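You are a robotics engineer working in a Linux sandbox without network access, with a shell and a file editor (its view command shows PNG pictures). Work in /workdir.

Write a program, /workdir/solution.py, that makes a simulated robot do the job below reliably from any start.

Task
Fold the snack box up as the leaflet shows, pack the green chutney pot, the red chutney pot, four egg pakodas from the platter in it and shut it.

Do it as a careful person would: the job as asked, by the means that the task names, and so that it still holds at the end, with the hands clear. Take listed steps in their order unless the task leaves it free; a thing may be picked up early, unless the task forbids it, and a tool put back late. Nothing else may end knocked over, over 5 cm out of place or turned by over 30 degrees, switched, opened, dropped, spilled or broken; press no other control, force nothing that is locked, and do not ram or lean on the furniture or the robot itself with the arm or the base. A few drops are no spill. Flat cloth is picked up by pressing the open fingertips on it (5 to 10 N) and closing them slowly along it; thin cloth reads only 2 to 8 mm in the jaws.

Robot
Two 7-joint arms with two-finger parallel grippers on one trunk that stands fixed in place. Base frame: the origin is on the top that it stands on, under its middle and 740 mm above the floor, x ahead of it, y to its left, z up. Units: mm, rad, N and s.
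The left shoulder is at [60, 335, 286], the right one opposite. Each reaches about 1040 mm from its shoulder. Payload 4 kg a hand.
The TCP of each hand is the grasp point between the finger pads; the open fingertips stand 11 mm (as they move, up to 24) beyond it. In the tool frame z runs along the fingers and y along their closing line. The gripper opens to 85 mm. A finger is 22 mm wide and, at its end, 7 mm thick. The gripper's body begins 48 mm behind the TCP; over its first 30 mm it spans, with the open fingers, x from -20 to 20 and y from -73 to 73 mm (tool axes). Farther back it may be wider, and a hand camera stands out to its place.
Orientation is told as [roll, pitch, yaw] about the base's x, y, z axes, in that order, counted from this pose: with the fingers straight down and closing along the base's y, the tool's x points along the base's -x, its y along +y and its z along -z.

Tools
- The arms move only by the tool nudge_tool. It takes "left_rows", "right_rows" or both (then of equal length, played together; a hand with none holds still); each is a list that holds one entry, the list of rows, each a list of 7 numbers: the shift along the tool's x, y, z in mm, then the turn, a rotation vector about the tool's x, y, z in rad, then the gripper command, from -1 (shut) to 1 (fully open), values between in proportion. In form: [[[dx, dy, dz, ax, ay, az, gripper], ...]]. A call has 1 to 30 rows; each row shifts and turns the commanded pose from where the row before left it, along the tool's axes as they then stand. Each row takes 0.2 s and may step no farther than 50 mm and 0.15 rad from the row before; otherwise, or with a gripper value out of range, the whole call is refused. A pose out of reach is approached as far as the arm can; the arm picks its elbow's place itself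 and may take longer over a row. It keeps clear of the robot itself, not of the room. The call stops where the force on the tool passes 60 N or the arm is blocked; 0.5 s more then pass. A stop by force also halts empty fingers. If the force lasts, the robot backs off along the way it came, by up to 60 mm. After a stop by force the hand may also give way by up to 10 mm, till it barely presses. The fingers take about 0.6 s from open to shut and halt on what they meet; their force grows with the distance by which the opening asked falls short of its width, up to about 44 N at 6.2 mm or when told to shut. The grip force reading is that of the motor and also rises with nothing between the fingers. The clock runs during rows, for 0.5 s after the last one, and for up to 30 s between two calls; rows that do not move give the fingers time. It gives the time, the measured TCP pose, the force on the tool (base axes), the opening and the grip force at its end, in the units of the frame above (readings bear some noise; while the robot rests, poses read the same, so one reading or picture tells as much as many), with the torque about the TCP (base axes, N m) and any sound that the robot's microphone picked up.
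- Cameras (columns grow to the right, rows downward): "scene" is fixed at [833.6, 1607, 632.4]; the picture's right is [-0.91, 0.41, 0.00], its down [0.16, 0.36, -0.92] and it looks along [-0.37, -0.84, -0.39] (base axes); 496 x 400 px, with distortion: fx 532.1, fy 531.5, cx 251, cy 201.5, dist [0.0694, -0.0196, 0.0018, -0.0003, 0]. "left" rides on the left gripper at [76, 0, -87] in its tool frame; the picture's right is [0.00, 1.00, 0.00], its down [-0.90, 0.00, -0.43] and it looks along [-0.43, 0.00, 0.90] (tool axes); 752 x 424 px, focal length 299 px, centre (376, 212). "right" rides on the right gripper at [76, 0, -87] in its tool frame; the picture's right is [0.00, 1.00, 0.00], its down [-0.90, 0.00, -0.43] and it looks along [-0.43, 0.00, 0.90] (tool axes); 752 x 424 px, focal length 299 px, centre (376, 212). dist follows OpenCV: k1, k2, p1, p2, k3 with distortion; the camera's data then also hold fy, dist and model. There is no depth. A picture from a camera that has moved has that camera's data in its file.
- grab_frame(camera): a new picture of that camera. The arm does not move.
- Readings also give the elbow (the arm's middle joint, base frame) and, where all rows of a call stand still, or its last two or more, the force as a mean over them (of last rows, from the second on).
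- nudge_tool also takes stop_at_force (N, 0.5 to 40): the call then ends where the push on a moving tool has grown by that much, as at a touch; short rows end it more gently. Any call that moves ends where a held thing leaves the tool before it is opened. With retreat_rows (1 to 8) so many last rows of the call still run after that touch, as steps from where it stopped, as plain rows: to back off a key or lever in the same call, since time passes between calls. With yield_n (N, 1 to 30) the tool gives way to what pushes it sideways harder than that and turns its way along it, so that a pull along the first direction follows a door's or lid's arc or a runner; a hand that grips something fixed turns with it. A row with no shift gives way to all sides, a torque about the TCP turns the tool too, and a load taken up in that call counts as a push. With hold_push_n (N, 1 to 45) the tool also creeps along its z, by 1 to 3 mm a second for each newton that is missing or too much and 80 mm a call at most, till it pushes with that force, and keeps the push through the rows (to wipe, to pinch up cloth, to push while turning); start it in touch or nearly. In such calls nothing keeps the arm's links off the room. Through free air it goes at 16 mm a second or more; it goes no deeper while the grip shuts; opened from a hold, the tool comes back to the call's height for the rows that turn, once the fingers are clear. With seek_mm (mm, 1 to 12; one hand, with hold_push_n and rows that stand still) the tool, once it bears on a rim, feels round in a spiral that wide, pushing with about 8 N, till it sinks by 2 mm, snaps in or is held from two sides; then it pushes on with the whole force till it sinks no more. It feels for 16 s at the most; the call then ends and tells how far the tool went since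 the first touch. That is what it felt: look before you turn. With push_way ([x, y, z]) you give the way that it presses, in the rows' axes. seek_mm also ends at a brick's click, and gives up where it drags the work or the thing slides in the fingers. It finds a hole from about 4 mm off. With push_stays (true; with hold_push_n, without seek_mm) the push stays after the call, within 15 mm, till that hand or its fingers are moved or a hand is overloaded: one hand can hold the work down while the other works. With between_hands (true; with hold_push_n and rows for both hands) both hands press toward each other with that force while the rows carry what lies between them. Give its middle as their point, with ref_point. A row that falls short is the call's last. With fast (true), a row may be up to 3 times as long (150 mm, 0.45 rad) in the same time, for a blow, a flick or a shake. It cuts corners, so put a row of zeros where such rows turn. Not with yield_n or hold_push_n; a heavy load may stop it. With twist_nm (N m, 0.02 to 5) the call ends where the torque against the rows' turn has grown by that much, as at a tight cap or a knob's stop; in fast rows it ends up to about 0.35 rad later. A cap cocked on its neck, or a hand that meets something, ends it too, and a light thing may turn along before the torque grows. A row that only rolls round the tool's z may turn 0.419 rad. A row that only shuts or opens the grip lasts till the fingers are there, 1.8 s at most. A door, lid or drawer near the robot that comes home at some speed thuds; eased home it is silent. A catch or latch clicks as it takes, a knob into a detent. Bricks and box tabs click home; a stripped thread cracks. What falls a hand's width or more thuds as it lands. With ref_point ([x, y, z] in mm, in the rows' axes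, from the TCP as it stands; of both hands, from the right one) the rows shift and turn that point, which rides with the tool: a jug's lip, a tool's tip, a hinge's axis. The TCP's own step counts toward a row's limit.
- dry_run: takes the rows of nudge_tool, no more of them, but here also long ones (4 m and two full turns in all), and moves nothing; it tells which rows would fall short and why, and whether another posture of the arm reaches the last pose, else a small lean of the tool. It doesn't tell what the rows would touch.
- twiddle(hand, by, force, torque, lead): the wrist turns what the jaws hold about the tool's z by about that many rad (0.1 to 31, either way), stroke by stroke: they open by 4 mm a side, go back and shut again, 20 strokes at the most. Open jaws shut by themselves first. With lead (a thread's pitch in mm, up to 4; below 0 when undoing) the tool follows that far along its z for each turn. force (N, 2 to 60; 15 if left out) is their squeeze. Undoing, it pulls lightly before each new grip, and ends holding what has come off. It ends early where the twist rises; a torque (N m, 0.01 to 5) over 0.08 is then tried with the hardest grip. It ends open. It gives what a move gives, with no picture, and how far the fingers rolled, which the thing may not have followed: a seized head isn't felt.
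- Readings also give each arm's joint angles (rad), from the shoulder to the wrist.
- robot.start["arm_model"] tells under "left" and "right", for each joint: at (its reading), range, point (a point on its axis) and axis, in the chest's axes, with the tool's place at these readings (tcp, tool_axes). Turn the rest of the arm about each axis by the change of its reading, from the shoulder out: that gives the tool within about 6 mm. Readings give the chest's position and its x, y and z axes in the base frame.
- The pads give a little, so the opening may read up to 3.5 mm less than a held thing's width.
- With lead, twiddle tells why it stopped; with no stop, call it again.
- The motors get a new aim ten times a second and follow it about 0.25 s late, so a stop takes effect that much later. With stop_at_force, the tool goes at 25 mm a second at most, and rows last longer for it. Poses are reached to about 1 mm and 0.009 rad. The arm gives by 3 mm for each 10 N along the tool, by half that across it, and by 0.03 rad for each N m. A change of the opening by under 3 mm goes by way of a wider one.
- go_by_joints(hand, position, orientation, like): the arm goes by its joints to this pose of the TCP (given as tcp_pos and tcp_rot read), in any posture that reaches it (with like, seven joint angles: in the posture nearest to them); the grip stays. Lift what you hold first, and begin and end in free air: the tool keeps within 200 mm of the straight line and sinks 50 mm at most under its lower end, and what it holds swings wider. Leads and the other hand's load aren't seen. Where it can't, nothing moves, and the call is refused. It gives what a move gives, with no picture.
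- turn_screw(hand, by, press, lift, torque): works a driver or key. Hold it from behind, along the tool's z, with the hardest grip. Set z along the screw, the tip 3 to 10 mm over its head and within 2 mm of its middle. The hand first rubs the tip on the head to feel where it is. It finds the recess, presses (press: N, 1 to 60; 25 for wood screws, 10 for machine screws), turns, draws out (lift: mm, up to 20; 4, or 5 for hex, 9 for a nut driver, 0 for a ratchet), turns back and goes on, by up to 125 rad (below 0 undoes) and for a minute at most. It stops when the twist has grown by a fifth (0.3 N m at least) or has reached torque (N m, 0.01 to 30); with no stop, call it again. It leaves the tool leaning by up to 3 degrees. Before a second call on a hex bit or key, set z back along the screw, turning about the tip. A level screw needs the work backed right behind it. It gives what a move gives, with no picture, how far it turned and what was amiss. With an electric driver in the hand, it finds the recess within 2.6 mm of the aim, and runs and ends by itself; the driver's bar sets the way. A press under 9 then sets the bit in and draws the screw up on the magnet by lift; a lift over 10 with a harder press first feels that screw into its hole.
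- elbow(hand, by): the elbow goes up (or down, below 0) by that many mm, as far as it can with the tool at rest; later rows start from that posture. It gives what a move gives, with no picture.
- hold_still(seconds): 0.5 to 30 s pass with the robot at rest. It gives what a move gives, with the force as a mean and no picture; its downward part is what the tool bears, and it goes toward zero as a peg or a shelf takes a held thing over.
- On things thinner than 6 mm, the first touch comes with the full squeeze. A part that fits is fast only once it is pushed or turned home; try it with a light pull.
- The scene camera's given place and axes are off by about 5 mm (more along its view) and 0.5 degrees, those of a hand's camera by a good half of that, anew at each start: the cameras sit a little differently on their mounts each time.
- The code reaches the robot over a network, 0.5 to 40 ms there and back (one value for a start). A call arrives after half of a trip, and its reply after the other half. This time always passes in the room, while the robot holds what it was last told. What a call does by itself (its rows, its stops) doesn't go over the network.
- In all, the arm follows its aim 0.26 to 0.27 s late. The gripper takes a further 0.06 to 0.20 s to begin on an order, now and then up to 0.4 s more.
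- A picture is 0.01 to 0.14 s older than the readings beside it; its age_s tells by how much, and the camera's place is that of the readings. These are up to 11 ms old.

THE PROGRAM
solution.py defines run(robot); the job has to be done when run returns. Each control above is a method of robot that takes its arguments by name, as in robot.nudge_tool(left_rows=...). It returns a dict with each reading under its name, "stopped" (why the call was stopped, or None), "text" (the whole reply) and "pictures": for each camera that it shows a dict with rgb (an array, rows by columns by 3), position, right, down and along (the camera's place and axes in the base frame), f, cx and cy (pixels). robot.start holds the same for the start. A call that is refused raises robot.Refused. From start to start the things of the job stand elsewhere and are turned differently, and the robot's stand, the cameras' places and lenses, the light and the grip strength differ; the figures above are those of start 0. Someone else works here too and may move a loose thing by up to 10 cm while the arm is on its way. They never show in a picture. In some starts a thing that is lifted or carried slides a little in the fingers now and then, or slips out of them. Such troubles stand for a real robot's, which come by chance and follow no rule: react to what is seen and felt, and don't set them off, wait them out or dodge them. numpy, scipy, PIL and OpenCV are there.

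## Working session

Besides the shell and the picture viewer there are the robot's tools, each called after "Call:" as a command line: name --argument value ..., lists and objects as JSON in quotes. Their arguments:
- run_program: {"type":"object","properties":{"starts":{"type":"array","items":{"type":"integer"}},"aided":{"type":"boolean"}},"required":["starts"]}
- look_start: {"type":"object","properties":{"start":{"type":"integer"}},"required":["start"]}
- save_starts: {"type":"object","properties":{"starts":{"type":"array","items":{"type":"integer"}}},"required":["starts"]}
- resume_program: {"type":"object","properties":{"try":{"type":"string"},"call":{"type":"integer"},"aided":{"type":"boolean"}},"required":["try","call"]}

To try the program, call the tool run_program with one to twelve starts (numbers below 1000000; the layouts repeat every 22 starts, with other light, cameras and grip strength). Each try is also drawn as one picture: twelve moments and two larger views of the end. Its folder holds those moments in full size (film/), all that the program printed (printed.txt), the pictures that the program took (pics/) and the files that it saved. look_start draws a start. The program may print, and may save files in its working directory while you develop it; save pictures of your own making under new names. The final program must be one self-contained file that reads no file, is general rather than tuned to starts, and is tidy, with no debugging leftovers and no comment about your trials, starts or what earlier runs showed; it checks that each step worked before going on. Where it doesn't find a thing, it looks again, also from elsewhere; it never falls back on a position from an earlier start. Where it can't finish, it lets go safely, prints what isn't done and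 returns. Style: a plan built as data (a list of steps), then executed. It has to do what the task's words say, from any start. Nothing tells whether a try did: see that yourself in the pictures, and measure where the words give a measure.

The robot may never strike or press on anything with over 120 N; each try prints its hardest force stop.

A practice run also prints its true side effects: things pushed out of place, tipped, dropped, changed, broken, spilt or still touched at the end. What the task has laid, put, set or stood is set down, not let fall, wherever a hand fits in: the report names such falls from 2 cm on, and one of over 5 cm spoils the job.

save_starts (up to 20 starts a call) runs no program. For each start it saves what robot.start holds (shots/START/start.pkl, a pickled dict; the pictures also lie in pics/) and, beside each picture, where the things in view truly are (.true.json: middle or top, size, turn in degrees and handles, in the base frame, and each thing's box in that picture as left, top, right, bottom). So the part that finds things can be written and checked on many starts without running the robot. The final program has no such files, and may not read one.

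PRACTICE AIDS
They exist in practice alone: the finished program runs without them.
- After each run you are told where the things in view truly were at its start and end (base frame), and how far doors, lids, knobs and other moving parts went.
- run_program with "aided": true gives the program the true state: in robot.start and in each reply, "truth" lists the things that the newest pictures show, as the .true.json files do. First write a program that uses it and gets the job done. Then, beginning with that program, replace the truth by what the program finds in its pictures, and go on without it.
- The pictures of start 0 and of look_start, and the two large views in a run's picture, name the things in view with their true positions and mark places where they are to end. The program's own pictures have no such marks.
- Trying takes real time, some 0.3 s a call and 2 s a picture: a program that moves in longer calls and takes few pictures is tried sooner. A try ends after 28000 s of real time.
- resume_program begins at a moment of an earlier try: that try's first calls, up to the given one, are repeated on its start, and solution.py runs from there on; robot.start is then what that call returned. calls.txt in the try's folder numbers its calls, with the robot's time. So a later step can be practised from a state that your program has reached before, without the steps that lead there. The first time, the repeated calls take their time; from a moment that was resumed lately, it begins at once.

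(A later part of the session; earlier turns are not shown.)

```bash
cd /workdir; cat dev/parts/c_motion.py
```

```text
# ---------------------------------------------------------------- moving the arms

DOWN_POSE = np.diag([-1.0, 1, -1])


class Arms:
    """Sends rows to the robot and keeps track of what each hand was last told."""

    def __init__(self, robot):
        self.robot = robot
        self.reading = dict(robot.start)
        self.aim = {hand: self.tool(hand) for hand in HANDS}
        self.opening = {hand: min(self.reading[f'{hand}_opening'], FULL_OPENING) for hand in HANDS}
        self.pressing, self.heard = {}, []
        for hand in HANDS:
            # An upper arm that starts bent backward stays so: it might meet a shelf on its way through the upright.
            _, lift, roll = self.joints(hand)[:3] * JOINT_SIGNS[hand][:3]
            ELBOW_SWIVEL[hand] = -78.0 * np.sign(roll) if lift < 0 else 0.0

    def tool(self, hand):
        axes = Rotation.from_euler('xyz', self.reading[f'{hand}_tcp_rot']).as_matrix() @ DOWN_POSE
        return pose(self.reading[f'{hand}_tcp_pos'], axes)

    def force(self, hand):
        return np.array(self.reading[f'{hand}_ft_force'])

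    def width(self, hand):
        return self.reading[f'{hand}_opening']

    def squeeze(self, hand):
        return self.reading[f'{hand}_finger_force']

    def body(self):
        """Centres and radii of spheres that cover the robot as it stands, but for its dark mast."""
        feet = STAND[STAND[:, 0] >= 0]
        centres, radii = [feet[:, :3]], [feet[:, 3]]
        for hand in HANDS:
            grip, elbow = carry(self.tool(hand), hand_spheres(self.width(hand))), self.reading[f'{hand}_elbow']
            centres += [grip, np.linspace(SHOULDER[hand], elbow, 9), np.linspace(elbow, grip[-1], 7)]
            radii += [HAND_RADII + 2, np.full(16, 54)]
        return np.vstack(centres), np.concatenate(radii)

    def note(self, reply):
        self.reading.update(reply)
        self.heard += re.findall(r'\w+', reply.get('heard') or '')
        return reply

    def play(self, paths, openings=None, stride=40.0, swing=0.14, carrying=False, **options):
        """Leads the hands through equally many poses each; returns why the robot stopped, if it did. Card that
        comes off the fingers ends the move only if something is being carried."""
        count = len(next(iter(paths.values())))
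        openings = {hand: np.broadcast_to((openings or {}).get(hand, self.opening[hand]), count) for hand in paths}
        moment, hitches = 0, 0
        while moment < count:
            rows, aims, moments = self.make_rows(paths, openings, moment, stride, swing)
            reply = self.note(self.robot.nudge_tool(**{f'{hand}_rows': [rows[hand]] for hand in paths}, **options))
            stopped = reply['stopped']
            for hand in paths:
                self.aim[hand] = self.tool(hand) if stopped else aims[hand]
                self.opening[hand] = (rows[hand][-1][6] + 1) / 2 * FULL_OPENING
            if not stopped and 'out of reach' in reply['text'] and self.falls_short(paths):
                return 'a pose is out of reach'
            if not stopped:
                moment = moments[-1]
            elif 'left the tool' in stopped and not carrying and hitches < 6:
                moment, hitches = moments[int(re.search(r'row (\d+)', stopped).group(1)) - 1], hitches + 1
            else:
                return stopped
        return None

    def falls_short(self, hands):
        corners = 100 * np.eye(3)
        return any(abs(carry(self.aim[hand], corners) - carry(self.tool(hand), corners)).max() > 22 for hand in hands)

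    def make_rows(self, paths, openings, moment, stride, swing):
        """One call's rows from a moment of the paths on, the aims they end at and the moment due at each row."""
        rows, aims, moments = {hand: [] for hand in paths}, {hand: self.aim[hand] for hand in paths}, [moment]
        while moment < len(next(iter(paths.values()))) and len(moments) <= 30:
            steps = {hand: np.linalg.inv(aims[hand]) @ path[moment] for hand, path in paths.items()}
            turns = {hand: Rotation.from_matrix(step[:3, :3]).as_rotvec() for hand, step in steps.items()}
            parts = 1 + int(max(max(np.linalg.norm(steps[hand][:3, 3]) / stride, np.linalg.norm(turns[hand]) / swing)
                                for hand in paths))
            for hand in paths:
                shift, twist = steps[hand][:3, 3] / parts, turns[hand] / parts
                grip = float(2 * openings[hand][moment] / FULL_OPENING - 1)
                rows[hand].append([*shift.tolist(), *twist.tolist(), grip])
                aims[hand] = aims[hand] @ pose(shift, Rotation.from_rotvec(twist).as_matrix())
            moment += parts == 1
            moments.append(moment)
        return rows, aims, moments

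    def follow(self, paths, openings=None, **options):
        stopped = self.play(paths, openings, **options)
        if stopped:
            raise Trouble(f'the arm stopped: {stopped}')

    def grip(self, hand, opening):
        self.follow({hand: [self.aim[hand]] * 4}, {hand: opening})

    def grasp(self, hand):
        """Shuts the fingers round a piece of food, no harder than it takes to carry it."""
        for opening in (42.5, 38, 34, 30, 24):
            self.grip(hand, opening)
            if self.squeeze(hand) > 11:
                return
        raise Trouble('the fingers have found no food')

    def holds_food(self, hand):
        return self.width(hand) > max(self.opening[hand] + 0.7, 24) and self.squeeze(hand) > 5

    def set_down(self, hand, put, unsure=16.0):
        """Lowers a piece till it stands, feeling for the last of the way; lets go of it and lifts the hand."""
        self.follow({hand: [shifted(put, unsure * UP)]}, carrying=True)
        self.play({hand: [shifted(put, rise * UP) for rise in (10, 5, 2, -1, -4)]}, stop_at_force=2.5, carrying=True)
        self.settle()
        self.follow({hand: [shifted(self.aim[hand], rise * UP) for rise in (0, 0, 0, 0, 20, 72)]},
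                    {hand: self.width(hand) + 10})

    def press(self, hand, force):
        """Presses straight down and keeps the push up till the hand is moved."""
        axes = self.tool(hand)[:3, :3]
        row = [0.0] * 6 + [2 * self.opening[hand] / FULL_OPENING - 1]
        for _ in range(4):
            reply = self.note(self.robot.nudge_tool(
                **{f'{hand}_rows': [[row] * 5]}, hold_push_n=float(force), push_stays=True,
                push_way=(axes.T @ unit(give(axes, -UP))).tolist()))
            if 'left the tool' not in (reply['stopped'] or ''):
                return

    def wait(self, seconds):
        self.note(self.robot.hold_still(seconds=float(seconds)))

    def settle(self):
        """Takes the poses that free hands have reached as their aims."""
        for hand in HANDS:
            if hand not in self.pressing:
                self.aim[hand] = self.tool(hand)

    def joints(self, hand):
        return np.array(self.reading[f'{hand}_joint angles'])

    def elbow_drift(self, hand):
        """The way from the elbow to where the planning assumes it."""
        return arm_spheres(hand, posture_for(hand, self.tool(hand))[0])[2] - self.reading[f'{hand}_elbow']

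    def mind_elbow(self, hand):
        drift = self.elbow_drift(hand)
        if np.linalg.norm(drift) > 85 and abs(drift[2]) > 8:
            with suppress(self.robot.Refused):
                self.note(self.robot.elbow(hand=hand, by=float(np.clip(drift[2], -300, 300))))

    def astray(self, hand):
        return np.linalg.norm(self.elbow_drift(hand)) > 170 or (self.joints(hand)[1] < 0) != bool(ELBOW_SWIVEL[hand])

    def take_posture(self, hand, tool):
        """Goes to a pose by the joints, into the posture that the planning assumes."""
        now = self.joints(hand)
        posture = posture_for(hand, tool)[0]
        elbow = arm_spheres(hand, posture)[2] - SHOULDER[hand]
        swing, lift = np.arctan2(elbow[1], elbow[0]), np.arccos(elbow[2] / UPPER_ARM)
        like = np.r_[swing, lift, 0, sum(elbow_angles(posture[2])), posture[3:]] * JOINT_SIGNS[hand]
        if ELBOW_SWIVEL[hand]:
            like[:3] = like[0] + np.copysign(np.pi, now[0]), -lift, np.copysign(1.75, now[2])
        angles = Rotation.from_matrix(tool[:3, :3] @ DOWN_POSE).as_euler('xyz')
        self.note(self.robot.go_by_joints(hand=hand, position=tool[:3, 3].tolist(), orientation=angles.tolist(),
                                          like=like.tolist()))
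        self.settle()


SLOWNESS = np.array([2, 2, 0.004, 1, 1, 0.8])     # s for each unit of a posture's parts


def travel_time(hand, start, tools):
    """A rough time in s from one pose to others."""
    return (abs(posture_for(hand, tools)[0] - posture_for(hand, start)[0]) * SLOWNESS).max(-1)


class NoWay(Trouble):
    """The hands cannot get there."""


class Route:
    """Finds paths that keep the hands clear of everything. A state holds the postures of both arms."""

    def __init__(self, room, box, angles, openings, free_hands, carrying):
        self.room, self.to_box, self.angles = room, np.linalg.inv(box), angles
        self.spheres = {hand: hand_spheres(openings[hand]) for hand in HANDS}
        self.free_hands, self.carrying, self.needed = free_hands, carrying, 0

    def gaps(self, states):
        bodies, found = [], []
        for hand, postures in zip(HANDS, np.swapaxes(states, 0, 1)):
            tools = tool_for(hand, postures)
            free, body = self.room.freedom(hand, tools, self.spheres[hand])
            bodies.append(body)
            if hand in self.free_hands:
                found += [free, card_gap(carry(self.to_box, body), BODY_RADII, self.angles) - 4,
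                          (body[..., 2] - BODY_RADII).min(-1) - 20]
                if hand == self.carrying:
                    found.append(card_gap(carry(self.to_box @ tools, 13 * UP[None]), 22, self.angles))
        return np.array([*found, sphere_gap(bodies[0], BODY_RADII, bodies[1], BODY_RADII) - 8]).T

    @staticmethod
    def line(start, end, fineness=1):
        """The states after start, a row's time apart."""
        shift = max(np.linalg.norm(np.diff(tool_for(hand, np.array([start[n], end[n]]))[:, :3, 3], axis=0))
                    for n, hand in enumerate(HANDS))
        count = int(max((abs(end - start) * SLOWNESS).max() / 0.2, shift / 55)) + 1
        return np.linspace(start, end, fineness * count + 1)[1:]

    def advance(self, start, end):
        """The states on the line that can be reached, and whether these are all."""
        states = self.line(start, end, 3)
        clear = np.logical_and.accumulate((self.gaps(states) >= self.needed).all(-1))
        return states[clear], clear[-1]

    def search(self, ends, movers, rng, tries):
        """Grows a tree of ways from either end till the two meet; gives the corners of the way found."""
        if self.advance(*ends)[1]:
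            return list(ends)
        trees = [[[end]] for end in ends]
        for attempt in range(tries):
            grown, met = trees[attempt % 2], trees[1 - attempt % 2]
            spread = min(0.3 + attempt / 60, 1.3) * np.array([0.5, 0.2, 90, 0.25, 0.25, 0.5])
            aim = ends[0] + rng.uniform(0, 1, (2, 1)) * (ends[1] - ends[0]) + spread * rng.normal([0, 1, 0, 0, 1, 0], 1, (2, 6))
            way = self.nearest(grown, np.where(movers[:, None], aim, ends[0]))
            moved = movers & (rng.uniform(size=2) < 0.7) if movers.all() else movers
            states, _ = self.advance(way[-1], np.where(moved[:, None], aim, way[-1]))
            if len(states) > 3:
                grown.append(way + [states[-2]])
                rest = self.nearest(met, states[-2])
                if self.advance(states[-2], rest[-1])[1]:
                    return (grown[-1] + rest[::-1])[::-1 if attempt % 2 else 1]
        return None

    @staticmethod
    def nearest(ways, state):
        return ways[int((((np.array([way[-1] for way in ways]) - state) * SLOWNESS) ** 2).sum((1, 2)).argmin())]

    def by_turns(self, ends, rng):
        """A way on which one arm swings aside and waits there while the other one goes to its goal."""
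        for swing, (hand, first) in product((0, 50, -35, 115), zip(HANDS, np.eye(2, dtype=bool))):
            stops, way = ends[[0, 0, 1, 1]], level(swing * np.sign(SHOULDER[hand][1]))
            stops[1:3, first] = posture_for(hand, pose(SHOULDER[hand] + 360 * way - 80 * UP, tool_axes(-UP, way)))[0]
            if (self.gaps(stops) >= self.needed).all():
                corners = [stops[0]]
                for leg, movers in enumerate((first, ~first, first)):
                    found = corners and self.search(stops[leg:leg + 2], movers, rng, 150)
                    corners = found and corners + found[1:]
                if corners:
                    return corners
        return None

    def shorten(self, corners, rng):
        for _ in range(25):
            first, last = sorted(rng.uniform(0, len(corners) - 1, 2))
            cut = [corners[int(at)] + at % 1 * (corners[int(at) + 1] - corners[int(at)]) for at in (first, last)]
            if int(first) < int(last) and self.advance(*cut)[1]:
                corners = corners[:int(first) + 1] + cut + corners[int(last) + 1:]
        way, at = corners[:1], 0
        while at < len(corners) - 1:
            at = next((to for to in range(len(corners) - 1, at + 1, -1) if self.advance(corners[at], corners[to])[1]),
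                      at + 1)
            way.append(corners[at])
        return way

    def plan(self, starts, goals, rng):
        """The paths to the goals. A free hand that has no goal moves only if it must let the other one pass."""
        ends = np.array([[posture_for(hand, tools[hand])[0] for hand in HANDS] for tools in (starts, starts | goals)])
        self.needed = np.minimum(self.gaps(ends).min(0) - 3, 0)
        told, free = (np.isin(HANDS, list(hands)) for hands in (goals, self.free_hands))
        corners = (self.search(ends, told, rng, 120) or self.search(ends, free, rng, 250)
                   or (self.by_turns(ends, rng) if free.all() else None) or self.search(ends, free, rng, 600))
        if corners is None:
            raise NoWay('there is no free way for the hands')
        if len(corners) > 2:
            corners = self.shorten(corners, rng)
        states = np.vstack([self.line(start, end) for start, end in zip(corners, corners[1:])])
        return {hand: tool_for(hand, states[:, n]) for n, hand in enumerate(HANDS)
                if hand in goals or np.ptp(states[:, n], axis=0).max() > 1e-6}
```

```bash
cd /workdir; cat dev/parts/b_strokes.py
```

```text
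# ---------------------------------------------------------------- strokes: hand paths in the box frame

STRUT_FORCE = 17.0      # push along a flat flap that lets friction lift its edge
HOLD_OPENING, PINCH_OPENING, LIGHT_PINCH = 50.0, 32.0, 2.5
HOVER = 72.0            # fingertip height that clears the standing walls


def leaning(lean, azimuth, camera):
    """Tool axes with the wrist leant toward an azimuth and the camera toward the way given."""
    return tool_axes(-cos(lean) * UP - sin(lean) * level(azimuth), camera)


def lean_cost(lean):
    return 0.15 * abs(lean) + 0.6 * max(abs(lean) - 34, 0)


def tip_reach(axes, way, opening=0.0):
    """How far the corners of the fingertips stand out from their middle along a way."""
    return FINGER_HALF_WIDTH * abs(axes[:, 0] @ way) + (opening / 2 + FINGER_THICKNESS) * abs(axes[:, 1] @ way)


def tip_pose(tip, axes, opening=0.0):
    """The tool pose that puts the middle of the fingertips at a point."""
    return pose(tip - fingertip(opening) * axes[:, 2], axes)


def give(axes, force):
    """How far beyond the fingertip's place the aim has to lie for it to push with a force."""
    along = axes[:, 2] * (axes[:, 2] @ force)
    return GIVE_ALONG * along + GIVE_ACROSS * (force - along)


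def corner_path(panel, along, axes, corners):
    """Poses that lead the shut fingers' inner lower corner through (distance from the crease, height) pairs."""
    origin = panel.hinge * [1, 1, 0] + along * np.cross(panel.out, UP)
    offset = tip_reach(axes, panel.out) * panel.out + tip_reach(axes, UP) * UP
    return np.array([tip_pose(origin + d * panel.out + z * UP + offset, axes) for d, z in corners])


def lifting_corners(width, until, force=STRUT_FORCE, step=4.0):
    """The fingers come down beside a flat flap, bear on its edge and take it up by friction."""
    corners = [(width + 7, 30), (width + 7, 10), (width + 7, -1), (width + 2, -2), (width - 0.3 * force, -3.5)]
    for angle in np.arange(0, until + 0.1, step):
        corners.append(((width - GIVE_ACROSS * force) * cos(angle),
                        (width - GIVE_ALONG * force) * sin(angle) - 0.18 * force * cos(angle)))
    return corners


def face_corner(radius, angle):
    """A point on the outer face of a flap that stands at an angle."""
    return radius * cos(angle) + CARD / 2 * sin(angle), CARD / 2 + radius * sin(angle) - CARD / 2 * cos(angle)


def folding_corners(width, start, until):
    """Lifts a flap if it lies flat, bends it over by its outer face to an angle and lets it spring back. The
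    fingers slip from the edge to the face on a long way over; on a short one they let go and come again."""
    radius, corners = width - 12, []
    if start < 30 and until > 120:
        corners = lifting_corners(width, 48)
        corners += [(width * cos(angle) - 4, height * radius) for angle, height in ((58, 0.82), (68, 0.86), (79, 0.93))]
    else:
        if start < 30:
            corners, start = lifting_corners(width, 76, step=7.6) + [(14, width + 8)], 32
        outside = width * cos(min(start, 90)) + 14
        corners += [(outside, width + 8), (outside, 0.5 * width * sin(start)), (14, 0.55 * radius), (6, 0.8 * radius)]
    corners += [face_corner(radius, angle) for angle in np.linspace(90, until, 9)]
    corners += [face_corner(radius, angle) for angle in np.linspace(until, 75, 5)[1:]]
    return corners + [(radius * cos(75) + 8, HOVER)]


def front_corners():
    """Lifts the front wall by the edge that the folded inner wall makes, and pushes it home against the ears."""
    corners = [(96, 40), (96, 4), (68, 1)] + lifting_corners(59.5, 48, 14)[3:]
    corners += [(59.5 * cos(angle) - 4, height * 41) for angle, height in ((58, 0.82), (68, 0.86), (79, 0.93))]
    corners += [face_corner(40, angle) for angle in (90, 96, 102, 102, 102, 85, 65, 45)]
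    return corners + [(52, 26), (58, 40), (62, HOVER)]


@dataclass
class Choices:
    """Ways to do one hand's part of a stroke."""
    paths: np.ndarray       # [way, moment, 4, 4]
    openings: np.ndarray    # [moment]
    costs: np.ndarray
    along: np.ndarray = None
    keys: np.ndarray = field(init=False)
    spheres: np.ndarray = field(init=False)

    def __post_init__(self):
        moments = np.unique(np.linspace(0, len(self.openings) - 1, 10).round().astype(int))
        self.keys = self.paths[:, moments]
        self.spheres = np.array([hand_spheres(opening) for opening in self.openings[moments]])

    def only(self, keep):
        return Choices(self.paths[keep], self.openings, self.costs[keep],
                       None if self.along is None else self.along[keep])

    def clear_of(self, states, skip=()):
        """The ways that keep the hand off the standing panels."""
        centres = carry(self.keys, self.spheres)
        gap = np.min([card_gap(centres, HAND_RADII, angles, skip).min(-1) for angles in states], 0)
        return self.only((gap > 3) & ((centres[..., 10:, 2] - HAND_RADII[10:]).min((-1, -2)) > 12))


def flap_choices(name, corners, places):
    """The shut fingers work on a flap with their narrow side; the hand may lean along the crease only."""
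    panel = PANELS[name]
    crease = np.cross(panel.out, UP)
    paths, costs, spots = [], [], []
    for along, lean, side in product(places, (0, -12, 12, -24, 24, -34, 34, -44, 44), (1, -1)):
        axes = tool_axes(-cos(lean) * UP - sin(lean) * crease, side * panel.out)
        paths.append(corner_path(panel, along, axes, corners))
        costs.append(lean_cost(lean) + 0.03 * abs(along))
        spots.append(panel.hinge @ crease + along)
    return Choices(np.array(paths), np.zeros(len(corners)), np.array(costs), np.array(spots))


def ear_choices(name, angles, until, upright):
    """The fingers pinch an ear and turn it in. They keep its wall at the angle upright meanwhile, since the
    ear's lower edge would jam on the card below if the wall leant inward."""
    wall, start = PANELS[name].parent, angles.get(name, 0)
    su, sv = np.sign(PANELS[name].hinge[:2])
    #           wall angle, ear angle, rise, opening
    moments = [(angles[wall], start, rise, opening) for rise, opening in ((40, 36), (15, 36), (0, 36), (0, 36), (0, 0),
                                                                          (0, 0), (0, 0))]
    moments += [(upright, angle, 0, 0) for angle in np.linspace(start, until, int(until - start) // 8 + 2)]
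    moments += [(upright, until - 25, 0, 0), (89, until - 50, 0, 0), (89, 80, 0, 0), (89, 80, 0, 24), (89, 80, 12, 24),
                (89, 80, 42, 24)]
    frames = [shifted(panel_frames({wall: tilt, name: angle})[name], rise * UP) for tilt, angle, rise, _ in moments]
    paths, costs = [], []
    for lean, side in product((0, -12, 12, -24, 24), (1, -1)):
        axes = tool_axes(-cos(lean) * sv * V - sin(lean) * U, side * U)
        paths.append(frames @ tip_pose([122 * su, 128 * sv, CARD / 2] + 12 * axes[:, 2], axes))
        costs.append(0.25 * abs(lean))
    return Choices(np.array(paths), np.array([moment[3] for moment in moments], float), np.array(costs))


#          u and z of the outer fingertip, opening, tilt
ROLLING = [(150, 72, 56, 30), (150, 50, 56, 30), (150, 34, 56, 30), (135, 34, 56, 30), (120, 37, 53, 30),
           (105, 40, 49, 30), (93, 42, 47, 30), (92, 41, 46, 22), (92, 38, 45, 14), (92, 34, 42, 6), (92, 29, 39, 0),
           (92, 24, 35, 0), (92, 20, 30, 0), (92, 17, 24, 0), (92, 15, 18, 0), (93, 14, 12, 0), (93, 14, 7, 0),
           (93, 14, 7, 0)]


def roll_choices():
    """The outer finger takes the front wall upright and backs it; the inner one rolls the inner wall down."""
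    paths, costs = [], []
    for v, lean, side in product((0, -22, 22, -44, 44), (0, -12, 12, -24, 24), (1, -1)):
        axes = tool_axes(-cos(lean) * UP - sin(lean) * V, side * V)
        paths.append([tip_pose([u, v, z] - turn(V, tilt) @ U * opening / 2, turn(V, tilt) @ axes, opening)
                      for u, z, opening, tilt in ROLLING])
        costs.append(0.2 * abs(lean) + 0.03 * abs(v))
    return Choices(np.array(paths), np.array([moment[2] for moment in ROLLING], float), np.array(costs))


def locking_choices():
    """The shut fingers hold the floor while the inner wall is rolled, then press on the wall's top."""
    paths, costs = [], []
    for u, v, lean, side in product((-10, -45), (-64, -42, 42, 64), (0, -12, 12, -22, 22, -32, 32), (1, -1)):
        axes = tool_axes(-cos(lean) * UP - sin(lean) * V, side * V)
        tips = [(u, 0.5 * v, CARD)] * (len(ROLLING) - 1) + [(87, v, 60)]
        paths.append([tip_pose(tip + tip_reach(axes, UP) * UP, axes) for tip in tips])
        costs.append(0.2 * abs(lean))
    return Choices(np.array(paths), np.zeros(len(ROLLING)), np.array(costs))


def raising_choices():
    """The fingers pinch a wing near the lid's hinge and lift by it, so that the back wall's crease gives first.
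    The pinch is light enough for the wing to turn in it."""
    #          back wall, rise, opening
    moments = [(0, rise, 30) for rise in (45, 15, 0, 0)] + [(0, 0, LIGHT_PINCH)] * 3
    moments += [(wall, 0, LIGHT_PINCH) for wall in (*range(6, 85, 6), 88, 76, 64, 52)]
    moments += [(52, rise, 30) for rise in (0, 0, 20, 50)]
    paths, costs = [], []
    for sv, start, side in product((1, -1), (-5, -18), (1, -1)):
        path, top = [], 0
        for wall, rise, _ in moments:
            top = max(top, wall)
            frame = panel_frames({'back wall': wall, 'lid': -top / 15})['lid']
            axes = turn(V, start + 0.4 * wall) @ tool_axes(-UP, side * U)
            pivot = carry(frame, np.array([[-215, 81.5 * sv, 32 + rise]]))[0]
            path.append(tip_pose(pivot + 14 * axes[:, 2], axes))
        paths.append(path)
        costs.append(0.1 * abs(start))
    return Choices(np.array(paths), np.array([moment[2] for moment in moments], float), np.array(costs))


# While the lid is shut: its angle, and the u and z of the other hand's inner corner, which tucks the flap in.
LEAVING = [(56, 100, 74), (56, 140, 70)]
TUCKING = [(76, 140, 64), (76, 118, 64), (68, 75, 64), (75, 75, 64), (82, 76, 63), (82, 92, 64), (82, 112, 68),
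           (85, 130, 76), (90, 135, 80), (93, 135, 80)]
LIFT_OFF = (8, 20, 50)


def lid_point(wall, lid, along, v=0.0):
    """A point on the lid's outer face at a distance from its hinge, and the way into the face."""
    frame = panel_frames({'back wall': wall, 'lid': lid})['lid']
    return carry(frame, np.array([[-145 - along, v, 0]]))[0], frame[:3, 2]


def shutting_choices(moments, leading):
    """The shut fingers come under the lid's edge from behind and lead it up. They bear on it near its hinge while
    the wings go in, which keeps the back wall upright, and press it home."""
    #        back wall, lid, distance from the lid's hinge
    stages = [(72, 8, 148), (80, 10, 135), (86, 14, 112), (89, 19, 92)] if leading else []
    stages += [(89, lid, min(60 + lid, 118))
               for lid in [*(range(24, 57, 4) if leading else ()), *(lid for lid, _, _ in moments)]]
    paths, costs = [], []
    for v, tilt, lean, side in product((0, -25, 25), (15, 25), (0, -12, 12, -24, 24), (1, -1)):
        axes = turn(-V, tilt) @ tool_axes(-cos(lean) * UP - sin(lean) * V, side * U)
        down, ahead = turn(-V, tilt) @ -UP, turn(-V, tilt) @ U
        tips = [lid_point(wall, wall / 9, 173.6, v)[0] + (28 - wall / 10 - tip_reach(axes, down)) * down
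                - FINGER_HALF_WIDTH * ahead for wall in np.linspace(16, 82 - tilt, 10)]
        tips = [tips[0] + [-36, 0, 90], tips[0] + [-18, 0, 0]] + tips if leading else []
        for stage in stages:
            point, inward = lid_point(*stage, v)
            tips.append(point - tip_reach(axes, inward) * inward)
        tips += [tips[-1] + rise * UP for rise in LIFT_OFF]
        paths.append([tip_pose(tip, axes) for tip in tips])
        costs.append(0.15 * abs(lean) + 0.03 * abs(v) + 0.1 * tilt)
    return Choices(np.array(paths), np.zeros(len(paths[0])), np.array(costs))


def tucking_choices(moments, count):
    """The shut fingers hold the box by the front wall's top, then push the edge of the lid's flap in over it."""
    paths, costs = [], []
    for v, lean in product((0, -30, 30), (0, -12, 12, -24, 24)):
        holding, tucking = (turn(V, tilt) @ tool_axes(-cos(lean) * UP - sin(lean) * V, U) for tilt in (26, 12))
        corner = [tip_reach(tucking, U), v, tip_reach(tucking, UP) - 4.6]
        path = [tip_pose(np.add([u, 0, z], corner), tucking if lid > 60 else holding)
                for lid, u, z in moments + moments[-1:] * len(LIFT_OFF)]
        paths.append([tip_pose([94, v, 55 + 7 * abs(sin(lean))], holding)] * (count - len(path)) + path)
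        costs.append(0.2 * abs(lean) + 0.03 * abs(v))
    return Choices(np.array(paths), np.zeros(count), np.array(costs))


def packing_choices(slots):
    """The fingers set food down at each of some points, closing across the box."""
    paths, costs = [], []
    for lean, side in product((0, -12, 12, -24, 24), (1, -1)):
        axes = turn(V, lean) @ tool_axes(-UP, side * U)
        paths.append([pose(slot + 13 * UP - (13.5 - 9 * abs(sin(lean))) * axes[:, 2], axes) for slot in slots])
        costs.append(0.4 * abs(lean))
    return Choices(np.array(paths), np.full(len(slots), 56.0), np.array(costs))


def sliding_grips(angles, depth):
    """Ways to pinch one of the standing walls from above, to slide the box by it. With no wall up yet, the open
    fingertips press on the floor instead."""
    spots = [([u, 86.5 * sv, 54.6], U) for side, sv in (('left', -1), ('right', 1)) for u in (-42, 42)
             if angles.get(f'{side} wall', 0) > 80]
    if angles.get('wall top', 0) > 80:
        spots += [([88, v, 56.5], V) for v in (-40, 40)]
    paths, costs = [], []
    for (spot, along), lean, side in product(spots, (0, -24, 24), (1, -1)):
        axes = tool_axes(-cos(lean) * UP - sin(lean) * along, side * along)
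        paths.append([tip_pose(spot + rise * UP + depth * axes[:, 2], axes) for rise in (depth + 18, 0)])
        costs.append(0.15 * abs(lean))
    for u, azimuth, lean in product(() if spots else (-40, 40), range(0, 360, 90), (0, -20, 20)):
        axes = leaning(lean, azimuth, level(azimuth))
        paths.append([tip_pose([u, 0, CARD + tip_reach(axes, UP) + rise], axes, HOLD_OPENING) for rise in (20, 0)])
        costs.append(0.15 * abs(lean))
    ways = Choices(np.array(paths), np.full(2, PINCH_OPENING if spots else HOLD_OPENING), np.array(costs))
    return ways.clear_of([angles], {'left wall', 'right wall', *family('front wall')} if spots else ())


def holding_choices(name='floor'):
    """Both fingertips press a panel on the table."""
    outline = PANELS[name].outline
    middle, half = outline.mean(0), np.ptp(outline, axis=0) / 2
    stances = [leaning(0, 0, level(camera)) for camera in range(0, 360, 45)]
    stances += [leaning(lean, azimuth, side * level(azimuth))
                for lean, azimuth, side in product((15, 28, 40), range(0, 360, 30), (1, -1))]
    paths, costs = [], []
    for du, dv, axes in product((-54, -27, 0, 27, 54), (-50, -25, 0, 25, 50), stances):
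        if all(abs(d) + tip_reach(axes, way, HOLD_OPENING) < half @ way - 9 for d, way in ((du, U), (dv, V))):
            tip = middle + [du, dv, CARD / 2 + tip_reach(axes, UP)]
            paths.append([tip_pose(tip, axes, HOLD_OPENING)])
            costs.append(lean_cost(np.degrees(np.arccos(min(1, -axes[2, 2])))))
    return Choices(np.array(paths), np.array([HOLD_OPENING]), np.array(costs))


# ---------------------------------------------------------------- who does a stroke, and how

ENOUGH_ROOM = 22.0
BODY_RADII = np.r_[HAND_RADII, ARM_RADII]


@dataclass
class Pick:
    score: float
    room: float
    hand: str
    work: int
    hold: int = None


class Stroke:
    """One hand's work on the box, with the other hand holding a panel down if one is named."""

    def __init__(self, work, hold=None, force=0.0, line=None, peak=None, dwell=0.0, handover=None, hands=HANDS,
                 sweep=np.zeros((0, 3)), support=PANELS['floor'].outline * 0.7):
        """The crease sets for dwell seconds at the moment peak; the holding hand lets go at the moment handover.
        sweep are points of the card that need free room, support those that need the table under them."""
        self.work, self.hold, self.force, self.peak, self.dwell, self.hands = work, hold, force, peak, dwell, hands
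        self.handover, self.sweep, self.support = handover, sweep, support
        if hold:
            worker, holder = (carry(ways.keys, ways.spheres) for ways in (work, hold))
            self.apart = np.array([sphere_gap(way, HAND_RADII, holder, HAND_RADII).min(-1) for way in worker]) - 8
            self.costs = self.work.costs[:, None] + self.hold.costs
            if line is not None:
                tips = carry(hold.keys[:, 0], fingertip(hold.openings[0]) * UP[None])[:, 0]
                offset = abs(self.work.along[:, None] - tips @ line)
                self.apart = np.where(offset < 32, self.apart, -99)
                self.costs = self.costs + 0.15 * offset

    def card_room(self, room, places):
        return np.minimum(room.card_room(places, self.sweep[:0], self.sweep) - 4,
                          room.on_table(carry(places, self.support)))

    def promise(self, room, places):
        """A quick upper bound on the score at many places, from the wrists' reach alone."""
        def reach(hand, ways):
            wrists = ways.keys[..., :3, 3] - WRIST * ways.keys[..., :3, 2]
            shoulders = carry(np.linalg.inv(places), SHOULDER[hand][None])[:, 0]
            spans = np.sqrt((wrists ** 2).sum(-1)[..., None] - 2 * wrists @ shoulders.T + (shoulders ** 2).sum(-1))
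            free = np.minimum(np.minimum(spans - 250, 726 - spans).min(1), ENOUGH_ROOM)
            return (free - ways.costs[:, None]).max(0, initial=-999)

        scores = [reach(hand, self.work) + (reach(other(hand), self.hold) - ENOUGH_ROOM if self.hold else 0)
                  for hand in self.hands]
        return np.max(scores, 0) + 3 * np.minimum(self.card_room(room, places), 0)

    def best(self, room, place, extra=None, beat=-np.inf):
        """The best choice of hands and stances with the box at a place, if its score beats the one given.
        extra(hand, tools) adds a cost for getting to the first poses."""
        found = None
        if self.card_room(room, place) < 0:
            return None
        for hand in self.hands:
            tools = place @ self.work.keys
            free, body = room.freedom(hand, tools, self.work.spheres)
            free = np.minimum(free.min(-1), ENOUGH_ROOM)
            costs = extra(hand, tools[:, 0]) if extra else 0 * free
            if (free - self.work.costs - costs).max(initial=-np.inf) <= beat:
                continue
            if self.hold is None:
                scores = free - self.work.costs - costs
                work = int(scores.argmax())
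                found, beat = Pick(scores[work], free[work], hand, work), scores[work]
                continue
            tools = place @ self.hold.keys
            hold_free, hold_body = room.freedom(other(hand), tools, self.hold.spheres)
            costs = self.costs + costs[:, None] + (extra(other(hand), tools[:, 0]) if extra else 0)
            free = np.minimum(np.minimum(free[:, None], hold_free.min(-1)), self.apart)
            scores = free - costs + 3 * np.minimum(free, 0)
            order = np.argsort(-scores, axis=None)[:400]
            for work, hold in zip(*np.unravel_index(order, scores.shape)):
                if scores[work, hold] <= beat:
                    break
                gap = min(free[work, hold],
                          sphere_gap(body[work], BODY_RADII, hold_body[hold], BODY_RADII).min() - 8)
                score = gap - costs[work, hold] + 3 * min(gap, 0)
                if score > beat:
                    found, beat = Pick(score, gap, hand, work, hold), score
        return found
```

```bash
cd /workdir; cat dev/parts/a_model.py
```

```text
"""Folds the snack box, packs two chutney pots and four pakodas in it and shuts it.

Lengths are in mm and angles in degrees unless a name says otherwise. The box frame has its origin under the
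middle of the box's floor, u toward the front wall, v toward the right wall and z up.
"""
import re
from contextlib import suppress
from dataclasses import dataclass, field, replace
from functools import lru_cache, partial
from itertools import groupby, product

import cv2
import numpy as np
from scipy import ndimage, optimize, sparse
from scipy.sparse import csgraph
from scipy.spatial import ConvexHull
from scipy.spatial.transform import Rotation

HANDS = ('left', 'right')
U, V, UP = np.eye(3)


class Trouble(Exception):
    """A step could not be done."""


def other(hand):
    return 'right' if hand == 'left' else 'left'


def sin(deg):
    return np.sin(np.radians(deg))


def cos(deg):
    return np.cos(np.radians(deg))


def unit(vector):
    return np.asarray(vector, float) / np.linalg.norm(vector, axis=-1, keepdims=True)


def level(azimuth):
    return np.array([cos(azimuth), sin(azimuth), 0.0])


def azimuth_of(way):
    return np.degrees(np.arctan2(way[1], way[0]))


def wrap(deg):
    return (deg + 180) % 360 - 180


def turn(axis, deg):
    return Rotation.from_rotvec(np.radians(deg) * unit(axis)).as_matrix()


def tool_axes(z, x):
    """The tool's axes with the fingers along z and the camera as near to the side x as can be."""
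    z = unit(z)
    x = unit(x - z * (z @ x))
    return np.column_stack([x, np.cross(z, x), z])


def pose(position, axes=np.eye(3)):
    matrix = np.eye(4)
    matrix[:3, :3], matrix[:3, 3] = axes, position
    return matrix


def flat_pose(x, y, heading):
    """Poses on the table; the arguments may be arrays of one shape."""
    zero = np.zeros(np.shape(heading))
    rows = [cos(heading), -sin(heading), zero, x, sin(heading), cos(heading), zero, y, zero, zero, zero + 1, zero,
            zero, zero, zero, zero + 1]
    return np.stack(rows, -1).reshape(*zero.shape, 4, 4)


def flat_place(matrix):
    return np.array([matrix[0, 3], matrix[1, 3], heading_of(matrix)])


def heading_of(matrix):
    return np.degrees(np.arctan2(matrix[1, 0], matrix[0, 0]))


def shifted(matrix, shift):
    return pose(shift) @ matrix


def carry(matrix, points):
    """Points [..., n, 3] given in the frames matrix [..., 4, 4], told in the outer frame."""
    return points @ np.swapaxes(matrix[..., :3, :3], -1, -2) + matrix[..., None, :3, 3]


# ---------------------------------------------------------------- the blank

CARD = 3.2


@dataclass(frozen=True)
class Panel:
    parent: str
    hinge: np.ndarray       # middle of the crease, on the flat blank
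    out: np.ndarray         # the way from the crease across the panel
    width: float
    outline: np.ndarray     # corners at half the card's thickness


def make_panels():
    def panel(parent, hinge, out, outline):
        outline = np.array([[u, v, CARD / 2] for u, v in outline])
        hinge = np.array([*hinge, CARD / 2])
        return Panel(parent, hinge, out, ((outline - hinge) @ out).max(), outline)

    def strip(parent, start, end, half_start, half_end):
        corners = [(start, -half_start), (end, -half_end), (end, half_end), (start, half_start)]
        return panel(parent, (start, 0), np.sign(end - start) * U, corners)

    panels = {'floor': strip('', -91.4, 91.4, 86.5, 86.5),
              'front wall': strip('floor', 91.4, 144.5, 86.5, 86.5),
              'wall top': strip('front wall', 144.5, 151.3, 83.3, 83.3),
              'inner wall': strip('wall top', 151.3, 201, 83.3, 80.5),
              'back wall': strip('floor', -91.4, -145, 86.5, 86.5),
              'lid': strip('back wall', -145, -317, 81.5, 81.5),
              'lid flap': strip('lid', -317, -362, 77, 65.5)}
    wall = [(-88, 86.5), (88, 86.5), (88, 139.3), (-88, 139.3)]
    ear = [(88, 89), (147.8, 89), (147.8, 127.3), (128, 137.4), (88, 137.4)]
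    wing = [(-149, 81.5), (-154, 95), (-165.5, 107.5), (-180.5, 117.5), (-200, 126.8), (-293, 126.8), (-310.3, 81.5)]
    for side, sv in (('left', -1), ('right', 1)):
        panels[f'{side} wall'] = panel('floor', (0, 86.5 * sv), sv * V, [(u, v * sv) for u, v in wall])
        panels[f'{side} wing'] = panel('lid', (-246, 81.5 * sv), sv * V, [(u, v * sv) for u, v in wing])
        for end, su in (('front', 1), ('back', -1)):
            corners = [(u * su, v * sv) for u, v in ear]
            panels[f'{side} {end} ear'] = panel(f'{side} wall', (88 * su, 113 * sv), su * U, corners)
    return panels


PANELS = make_panels()
LOCKED = {'front wall': 90, 'wall top': 85, 'inner wall': 95, 'left front ear': 90, 'right front ear': 90}


@lru_cache(4000)
def crease_move(name, angle):
    panel = PANELS[name]
    axes = turn(np.cross(panel.out, UP), angle)
    return pose(panel.hinge - axes @ panel.hinge, axes)


def panel_frames(angles):
    """For each panel, the move that takes it from the flat blank to where the crease angles put it."""
    frames = {'floor': np.eye(4)}
    for name, panel in PANELS.items():
        if panel.parent:
            frames[name] = frames[panel.parent] @ crease_move(name, angles.get(name, 0))
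    return frames


def family(name):
    """A panel and all that hang on it."""
    return {name}.union(*(family(child) for child, panel in PANELS.items() if panel.parent == name))


def card_gap(centres, radii, angles, skip=()):
    """The least gap between spheres [..., n] in the box frame and the panels that stand off the table."""
    gap = np.full(centres.shape[:-2], 99.0)
    for name, frame in panel_frames(angles).items():
        outline = PANELS[name].outline
        if name not in skip and carry(frame, outline)[:, 2].max() > 8:
            local = carry(np.linalg.inv(frame), centres)
            distance = np.linalg.norm(local - np.clip(local, outline.min(0), outline.max(0)), axis=-1)
            gap = np.minimum(gap, (distance - radii).min(-1) - CARD / 2)
    return gap


def card_points(angles, names=PANELS, step=22):
    """Points along the edges and the middle lines of panels, in the box frame."""
    points, frames = [], panel_frames(angles)
    for name in names:
        corners = carry(frames[name], PANELS[name].outline)
        lines = list(zip(corners, np.roll(corners, -1, 0)))
        if PANELS[name].width > 100:
            lines += [(corners[0], corners[2]), (corners[1], corners[3])]
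        points += [np.linspace(start, end, int(np.linalg.norm(end - start) / step) + 1, endpoint=False)
                   for start, end in lines]
    return np.vstack(points)


# ---------------------------------------------------------------- the robot

SHOULDER = {'left': np.array([60.0, 330, 286]), 'right': np.array([60.0, -330, 286])}
JOINT_SIGNS = {'left': np.array([-1, 1, 1, 1, 1, 1, 1]), 'right': np.array([1, 1, -1, 1, -1, 1, -1])}
ELBOW_SWIVEL = {'left': 0.0, 'right': 0.0}     # how far each arm keeps its elbow from the top
UPPER_ARM, FOREARM, WRIST = 420.8, 314.4, 309.5
FULL_OPENING = 85.0
FINGER_HALF_WIDTH, FINGER_THICKNESS = 11.0, 7.0
GIVE_ALONG, GIVE_ACROSS = 0.3, 0.62     # mm that the fingertip gives for each newton
HALF_TURN = np.diag([-1.0, -1, 1])
ARM_RADII = np.array([58.0, 58, 62, 52, 52])
HAND_RADII = np.array([11.0, 13, 18, 22, 20] * 2 + [42, 42, 30, 22, 48, 46, 58])
STAND = np.array([[x, y, z, r] for x, y, z, r in
                  [(0, 0, 25, 52), (42, 0, 60, 36), (-60, 0, 60, 42), (-130, 0, 860, 85)]
                  + [(-0.22 * z, 0, z, 38) for z in range(120, 800, 60)]
                  + [(60, y, z, 50) for y in (-330, 330) for z in (20, 70, 120, 170)]
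                  + [(60, y, z, 66) for y in (-330, 330) for z in (230, 286)]], float)


def fingertip(opening):
    """How far the fingertips stand beyond the TCP."""
    return np.sqrt(57.06 ** 2 - (opening / 2 - 6.5) ** 2) - 33.36


def hand_spheres(opening):
    """Centres, in the tool frame, of the spheres of HAND_RADII: fingers, body, camera and wrist."""
    half, tip = opening / 2, fingertip(opening)
    finger = [(half + 3, tip - 11), (half + 6, tip - 32), (half + 17, tip - 52), (40 + half / 4, -66),
              (half / 2 + 8, -38)]
    return np.array([(0, side * y, z) for side in (-1, 1) for y, z in finger]
                    + [(0, 0, -85), (0, 0, -125), (78, 0, -97), (48, 0, -122), (0, 0, -178), (0, 0, -240),
                       (0, 0, -WRIST)], float)


def yaw_pitch(yaw, pitch):
    cy, sy, cp, sp = np.cos(yaw), np.sin(yaw), np.cos(pitch), np.sin(pitch)
    rows = [cy * cp, -sy, cy * sp, sy * cp, cy, sy * sp, -sp, 0 * sp, cp]
    return np.stack(rows, -1).reshape(*np.shape(yaw), 3, 3)


def arm_plane(hand, swing, rise):
    """Axes with z from the shoulder to the wrist and the elbow toward -x."""
    return yaw_pitch(swing, np.pi / 2 - rise) @ turn(UP, ELBOW_SWIVEL[hand])


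def elbow_angles(span):
    """The angles (rad) that the upper arm and the forearm make with the line from shoulder to wrist."""
    span = np.clip(span, 120, UPPER_ARM + FOREARM - 0.1)
    return (np.arccos((span ** 2 + UPPER_ARM ** 2 - FOREARM ** 2) / (2 * span * UPPER_ARM)),
            np.arccos((span ** 2 + FOREARM ** 2 - UPPER_ARM ** 2) / (2 * span * FOREARM)))


def posture_for(hand, tool):
    """The wrist's swing, rise and span from the shoulder and its three joint angles (rad, mm) at the tool poses,
    and the room in mm that is left to the arm's limits."""
    wrist = tool[..., :3, 3] - WRIST * tool[..., :3, 2] - SHOULDER[hand]
    span, out = np.linalg.norm(wrist, axis=-1), np.linalg.norm(wrist[..., :2], axis=-1)
    swing, rise = np.arctan2(wrist[..., 1], wrist[..., 0]), np.arctan2(wrist[..., 2], out)
    upper, lower = elbow_angles(span)
    forearm = arm_plane(hand, swing, rise) @ yaw_pitch(0 * span, lower)
    rest = np.swapaxes(forearm, -1, -2) @ tool[..., :3, :3] @ HALF_TURN
    twist = np.arctan2(rest[..., 1, 2], rest[..., 0, 2])
    bend = np.arccos(np.clip(rest[..., 2, 2], -1, 1))
    roll = np.arctan2(rest[..., 2, 1], -rest[..., 2, 0])
    upright = 1.45 - rise - upper * (ELBOW_SWIVEL[hand] == 0)
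    spare = np.min([2.9 - abs(swing), 2.5 - abs(twist), bend - 0.15, 2.0 - bend, 2.9 - abs(roll), upright], 0)
    room = np.min([span - 250, 726 - span, out - 200, 150 * spare], 0)
    return np.stack([swing, rise, span, twist, bend, roll], -1), room


def tool_for(hand, posture):
    swing, rise, span, twist, bend, roll = np.moveaxis(posture, -1, 0)
    plane = arm_plane(hand, swing, rise)
    forearm = plane @ yaw_pitch(0 * span, elbow_angles(span)[1])
    axes = forearm @ yaw_pitch(twist, bend) @ yaw_pitch(roll, 0 * roll) @ HALF_TURN
    tool = np.zeros((*np.shape(swing), 4, 4))
    tool[..., :3, :3], tool[..., 3, 3] = axes, 1
    tool[..., :3, 3] = SHOULDER[hand] + span[..., None] * plane[..., 2] + WRIST * axes[..., 2]
    return tool


def arm_spheres(hand, posture):
    """Centres of the spheres of ARM_RADII, along the upper arm and the forearm."""
    plane, span = arm_plane(hand, posture[..., 0], posture[..., 1]), posture[..., 2:3]
    angle = elbow_angles(span)[0]
    elbow = UPPER_ARM * (np.cos(angle) * plane[..., 2] - np.sin(angle) * plane[..., 0])
    forearm = span * plane[..., 2] - elbow
    return SHOULDER[hand] + np.stack([0.36 * elbow, 0.68 * elbow, elbow, elbow + 0.35 * forearm,
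                                      elbow + 0.68 * forearm], -2)


def highest_elbow(hand, posture):
    slope = posture[..., 1] + elbow_angles(posture[..., 2])[0]
    return SHOULDER[hand] + UPPER_ARM * yaw_pitch(posture[..., 0], -slope)[..., 0]


def sphere_gap(first, first_radii, second, second_radii):
    """The least gap between two sets of spheres [..., n, 3] and [..., m, 3]."""
    squares = ((first ** 2).sum(-1)[..., :, None] + (second ** 2).sum(-1)[..., None, :]
               - 2 * first @ np.swapaxes(second, -1, -2))
    return (np.sqrt(np.maximum(squares, 0)) - np.reshape(first_radii, (-1, 1)) - second_radii).min((-1, -2))


# ---------------------------------------------------------------- the things around the box

PLATTER = np.array([82.5, 125.0, 12.0])     # half width, half length, height
FOOD_HEIGHT = 27.0
LEAFLET = np.array([210.0, 96.5, 265.0])    # half length, half depth, height; its face leans back by 30 degrees
MAP_SPAN, MAP_STEP = 1200, 4
HEADROOM = 745.0                            # shelves may hang this low on the leaflet's side of the table
BACKROOM = 190.0                            # and a wall may stand this near behind the leaflet's middle


@dataclass
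class Room:
    leaflet: np.ndarray
    platter: np.ndarray
    table: np.ndarray           # half planes that bound a part of the table known to be there
    doubt: float = 0.0          # how far the leaflet and the platter may be from these places
    platter_height: float = PLATTER[2] + FOOD_HEIGHT
    maps: tuple = field(default=None, init=False)

    def loose_gap(self, centres, radii):
        """The least gap between spheres and the leaflet or the platter with its food."""
        x, y, z = np.moveaxis(carry(np.linalg.inv(self.leaflet), centres), -1, 0)
        face = z * sin(30) - (y + LEAFLET[1]) * cos(30)
        section = np.max([face, y - LEAFLET[1], z - LEAFLET[2]], 0)
        ends = abs(x) - LEAFLET[0]
        leaflet = np.where((section > 0) & (ends > 0), np.hypot(section, ends), np.maximum(section, ends))
        beyond = abs(carry(np.linalg.inv(self.platter), centres)) - [*PLATTER[:2], self.platter_height]
        platter = np.linalg.norm(np.maximum(beyond, 0), axis=-1) + np.minimum(beyond.max(-1), 0)
        return (np.minimum(leaflet, platter) - radii).min(-1) - self.doubt

    def depth(self, points):
        """How far points lie behind the middle of the leaflet."""
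        return carry(np.linalg.inv(self.leaflet), points)[..., 1]

    def freedom(self, hand, tool, spheres):
        """The room, in mm, that an arm has at these tool poses, and the centres of all its spheres."""
        posture, room = posture_for(hand, tool)
        grip, arm = carry(tool, spheres), arm_spheres(hand, posture)
        whole, radii = np.concatenate([grip, arm], -2), np.r_[HAND_RADII, ARM_RADII]
        tops = np.stack([highest_elbow(hand, posture), grip[..., -1, :]], -2)
        overhead = np.maximum(HEADROOM - ARM_RADII.max() - tops[..., 2], -200 - self.depth(tops)).min(-1)
        behind = (BACKROOM - HAND_RADII - self.depth(grip)).min(-1)
        room = np.min([room, overhead, behind, self.loose_gap(whole, radii) - 8,
                       sphere_gap(grip, HAND_RADII, STAND[:, :3], STAND[:, 3]) - 10], 0)
        return room, whole

    def on_table(self, points):
        """How far the outermost of the points lies inside the known table."""
        return -(points[..., :2] @ self.table[:, :2].T + self.table[:, 2]).max((-1, -2))

    def card_room(self, places, flat, raised):
        """The least gap that points of the card have to the things on the table, with the box at each of some
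        places. Card that lies flat can pass under the robot's stand."""
        if self.maps is None:
            axis = np.arange(-MAP_SPAN, MAP_SPAN + 1, MAP_STEP)
            spots = np.stack(np.meshgrid(axis, axis, [0.0], indexing='ij'), -1)
            loose = self.loose_gap(spots, 0)
            feet = STAND[STAND[:, 2] < 200]
            stand = (np.linalg.norm(spots[..., :2] - feet[:, :2], axis=-1) - feet[:, 3]).min(-1)
            self.maps = loose, np.minimum(loose, stand)
        gaps = []
        for points, clearance in zip((flat, raised), self.maps):
            cells = np.rint(carry(places, points)[..., :2] / MAP_STEP)
            cells = np.clip(cells.astype(int) + MAP_SPAN // MAP_STEP, 0, len(clearance) - 1)
            gaps.append(clearance[cells[..., 0], cells[..., 1]].min(-1, initial=99))
        return np.minimum(*gaps)
```

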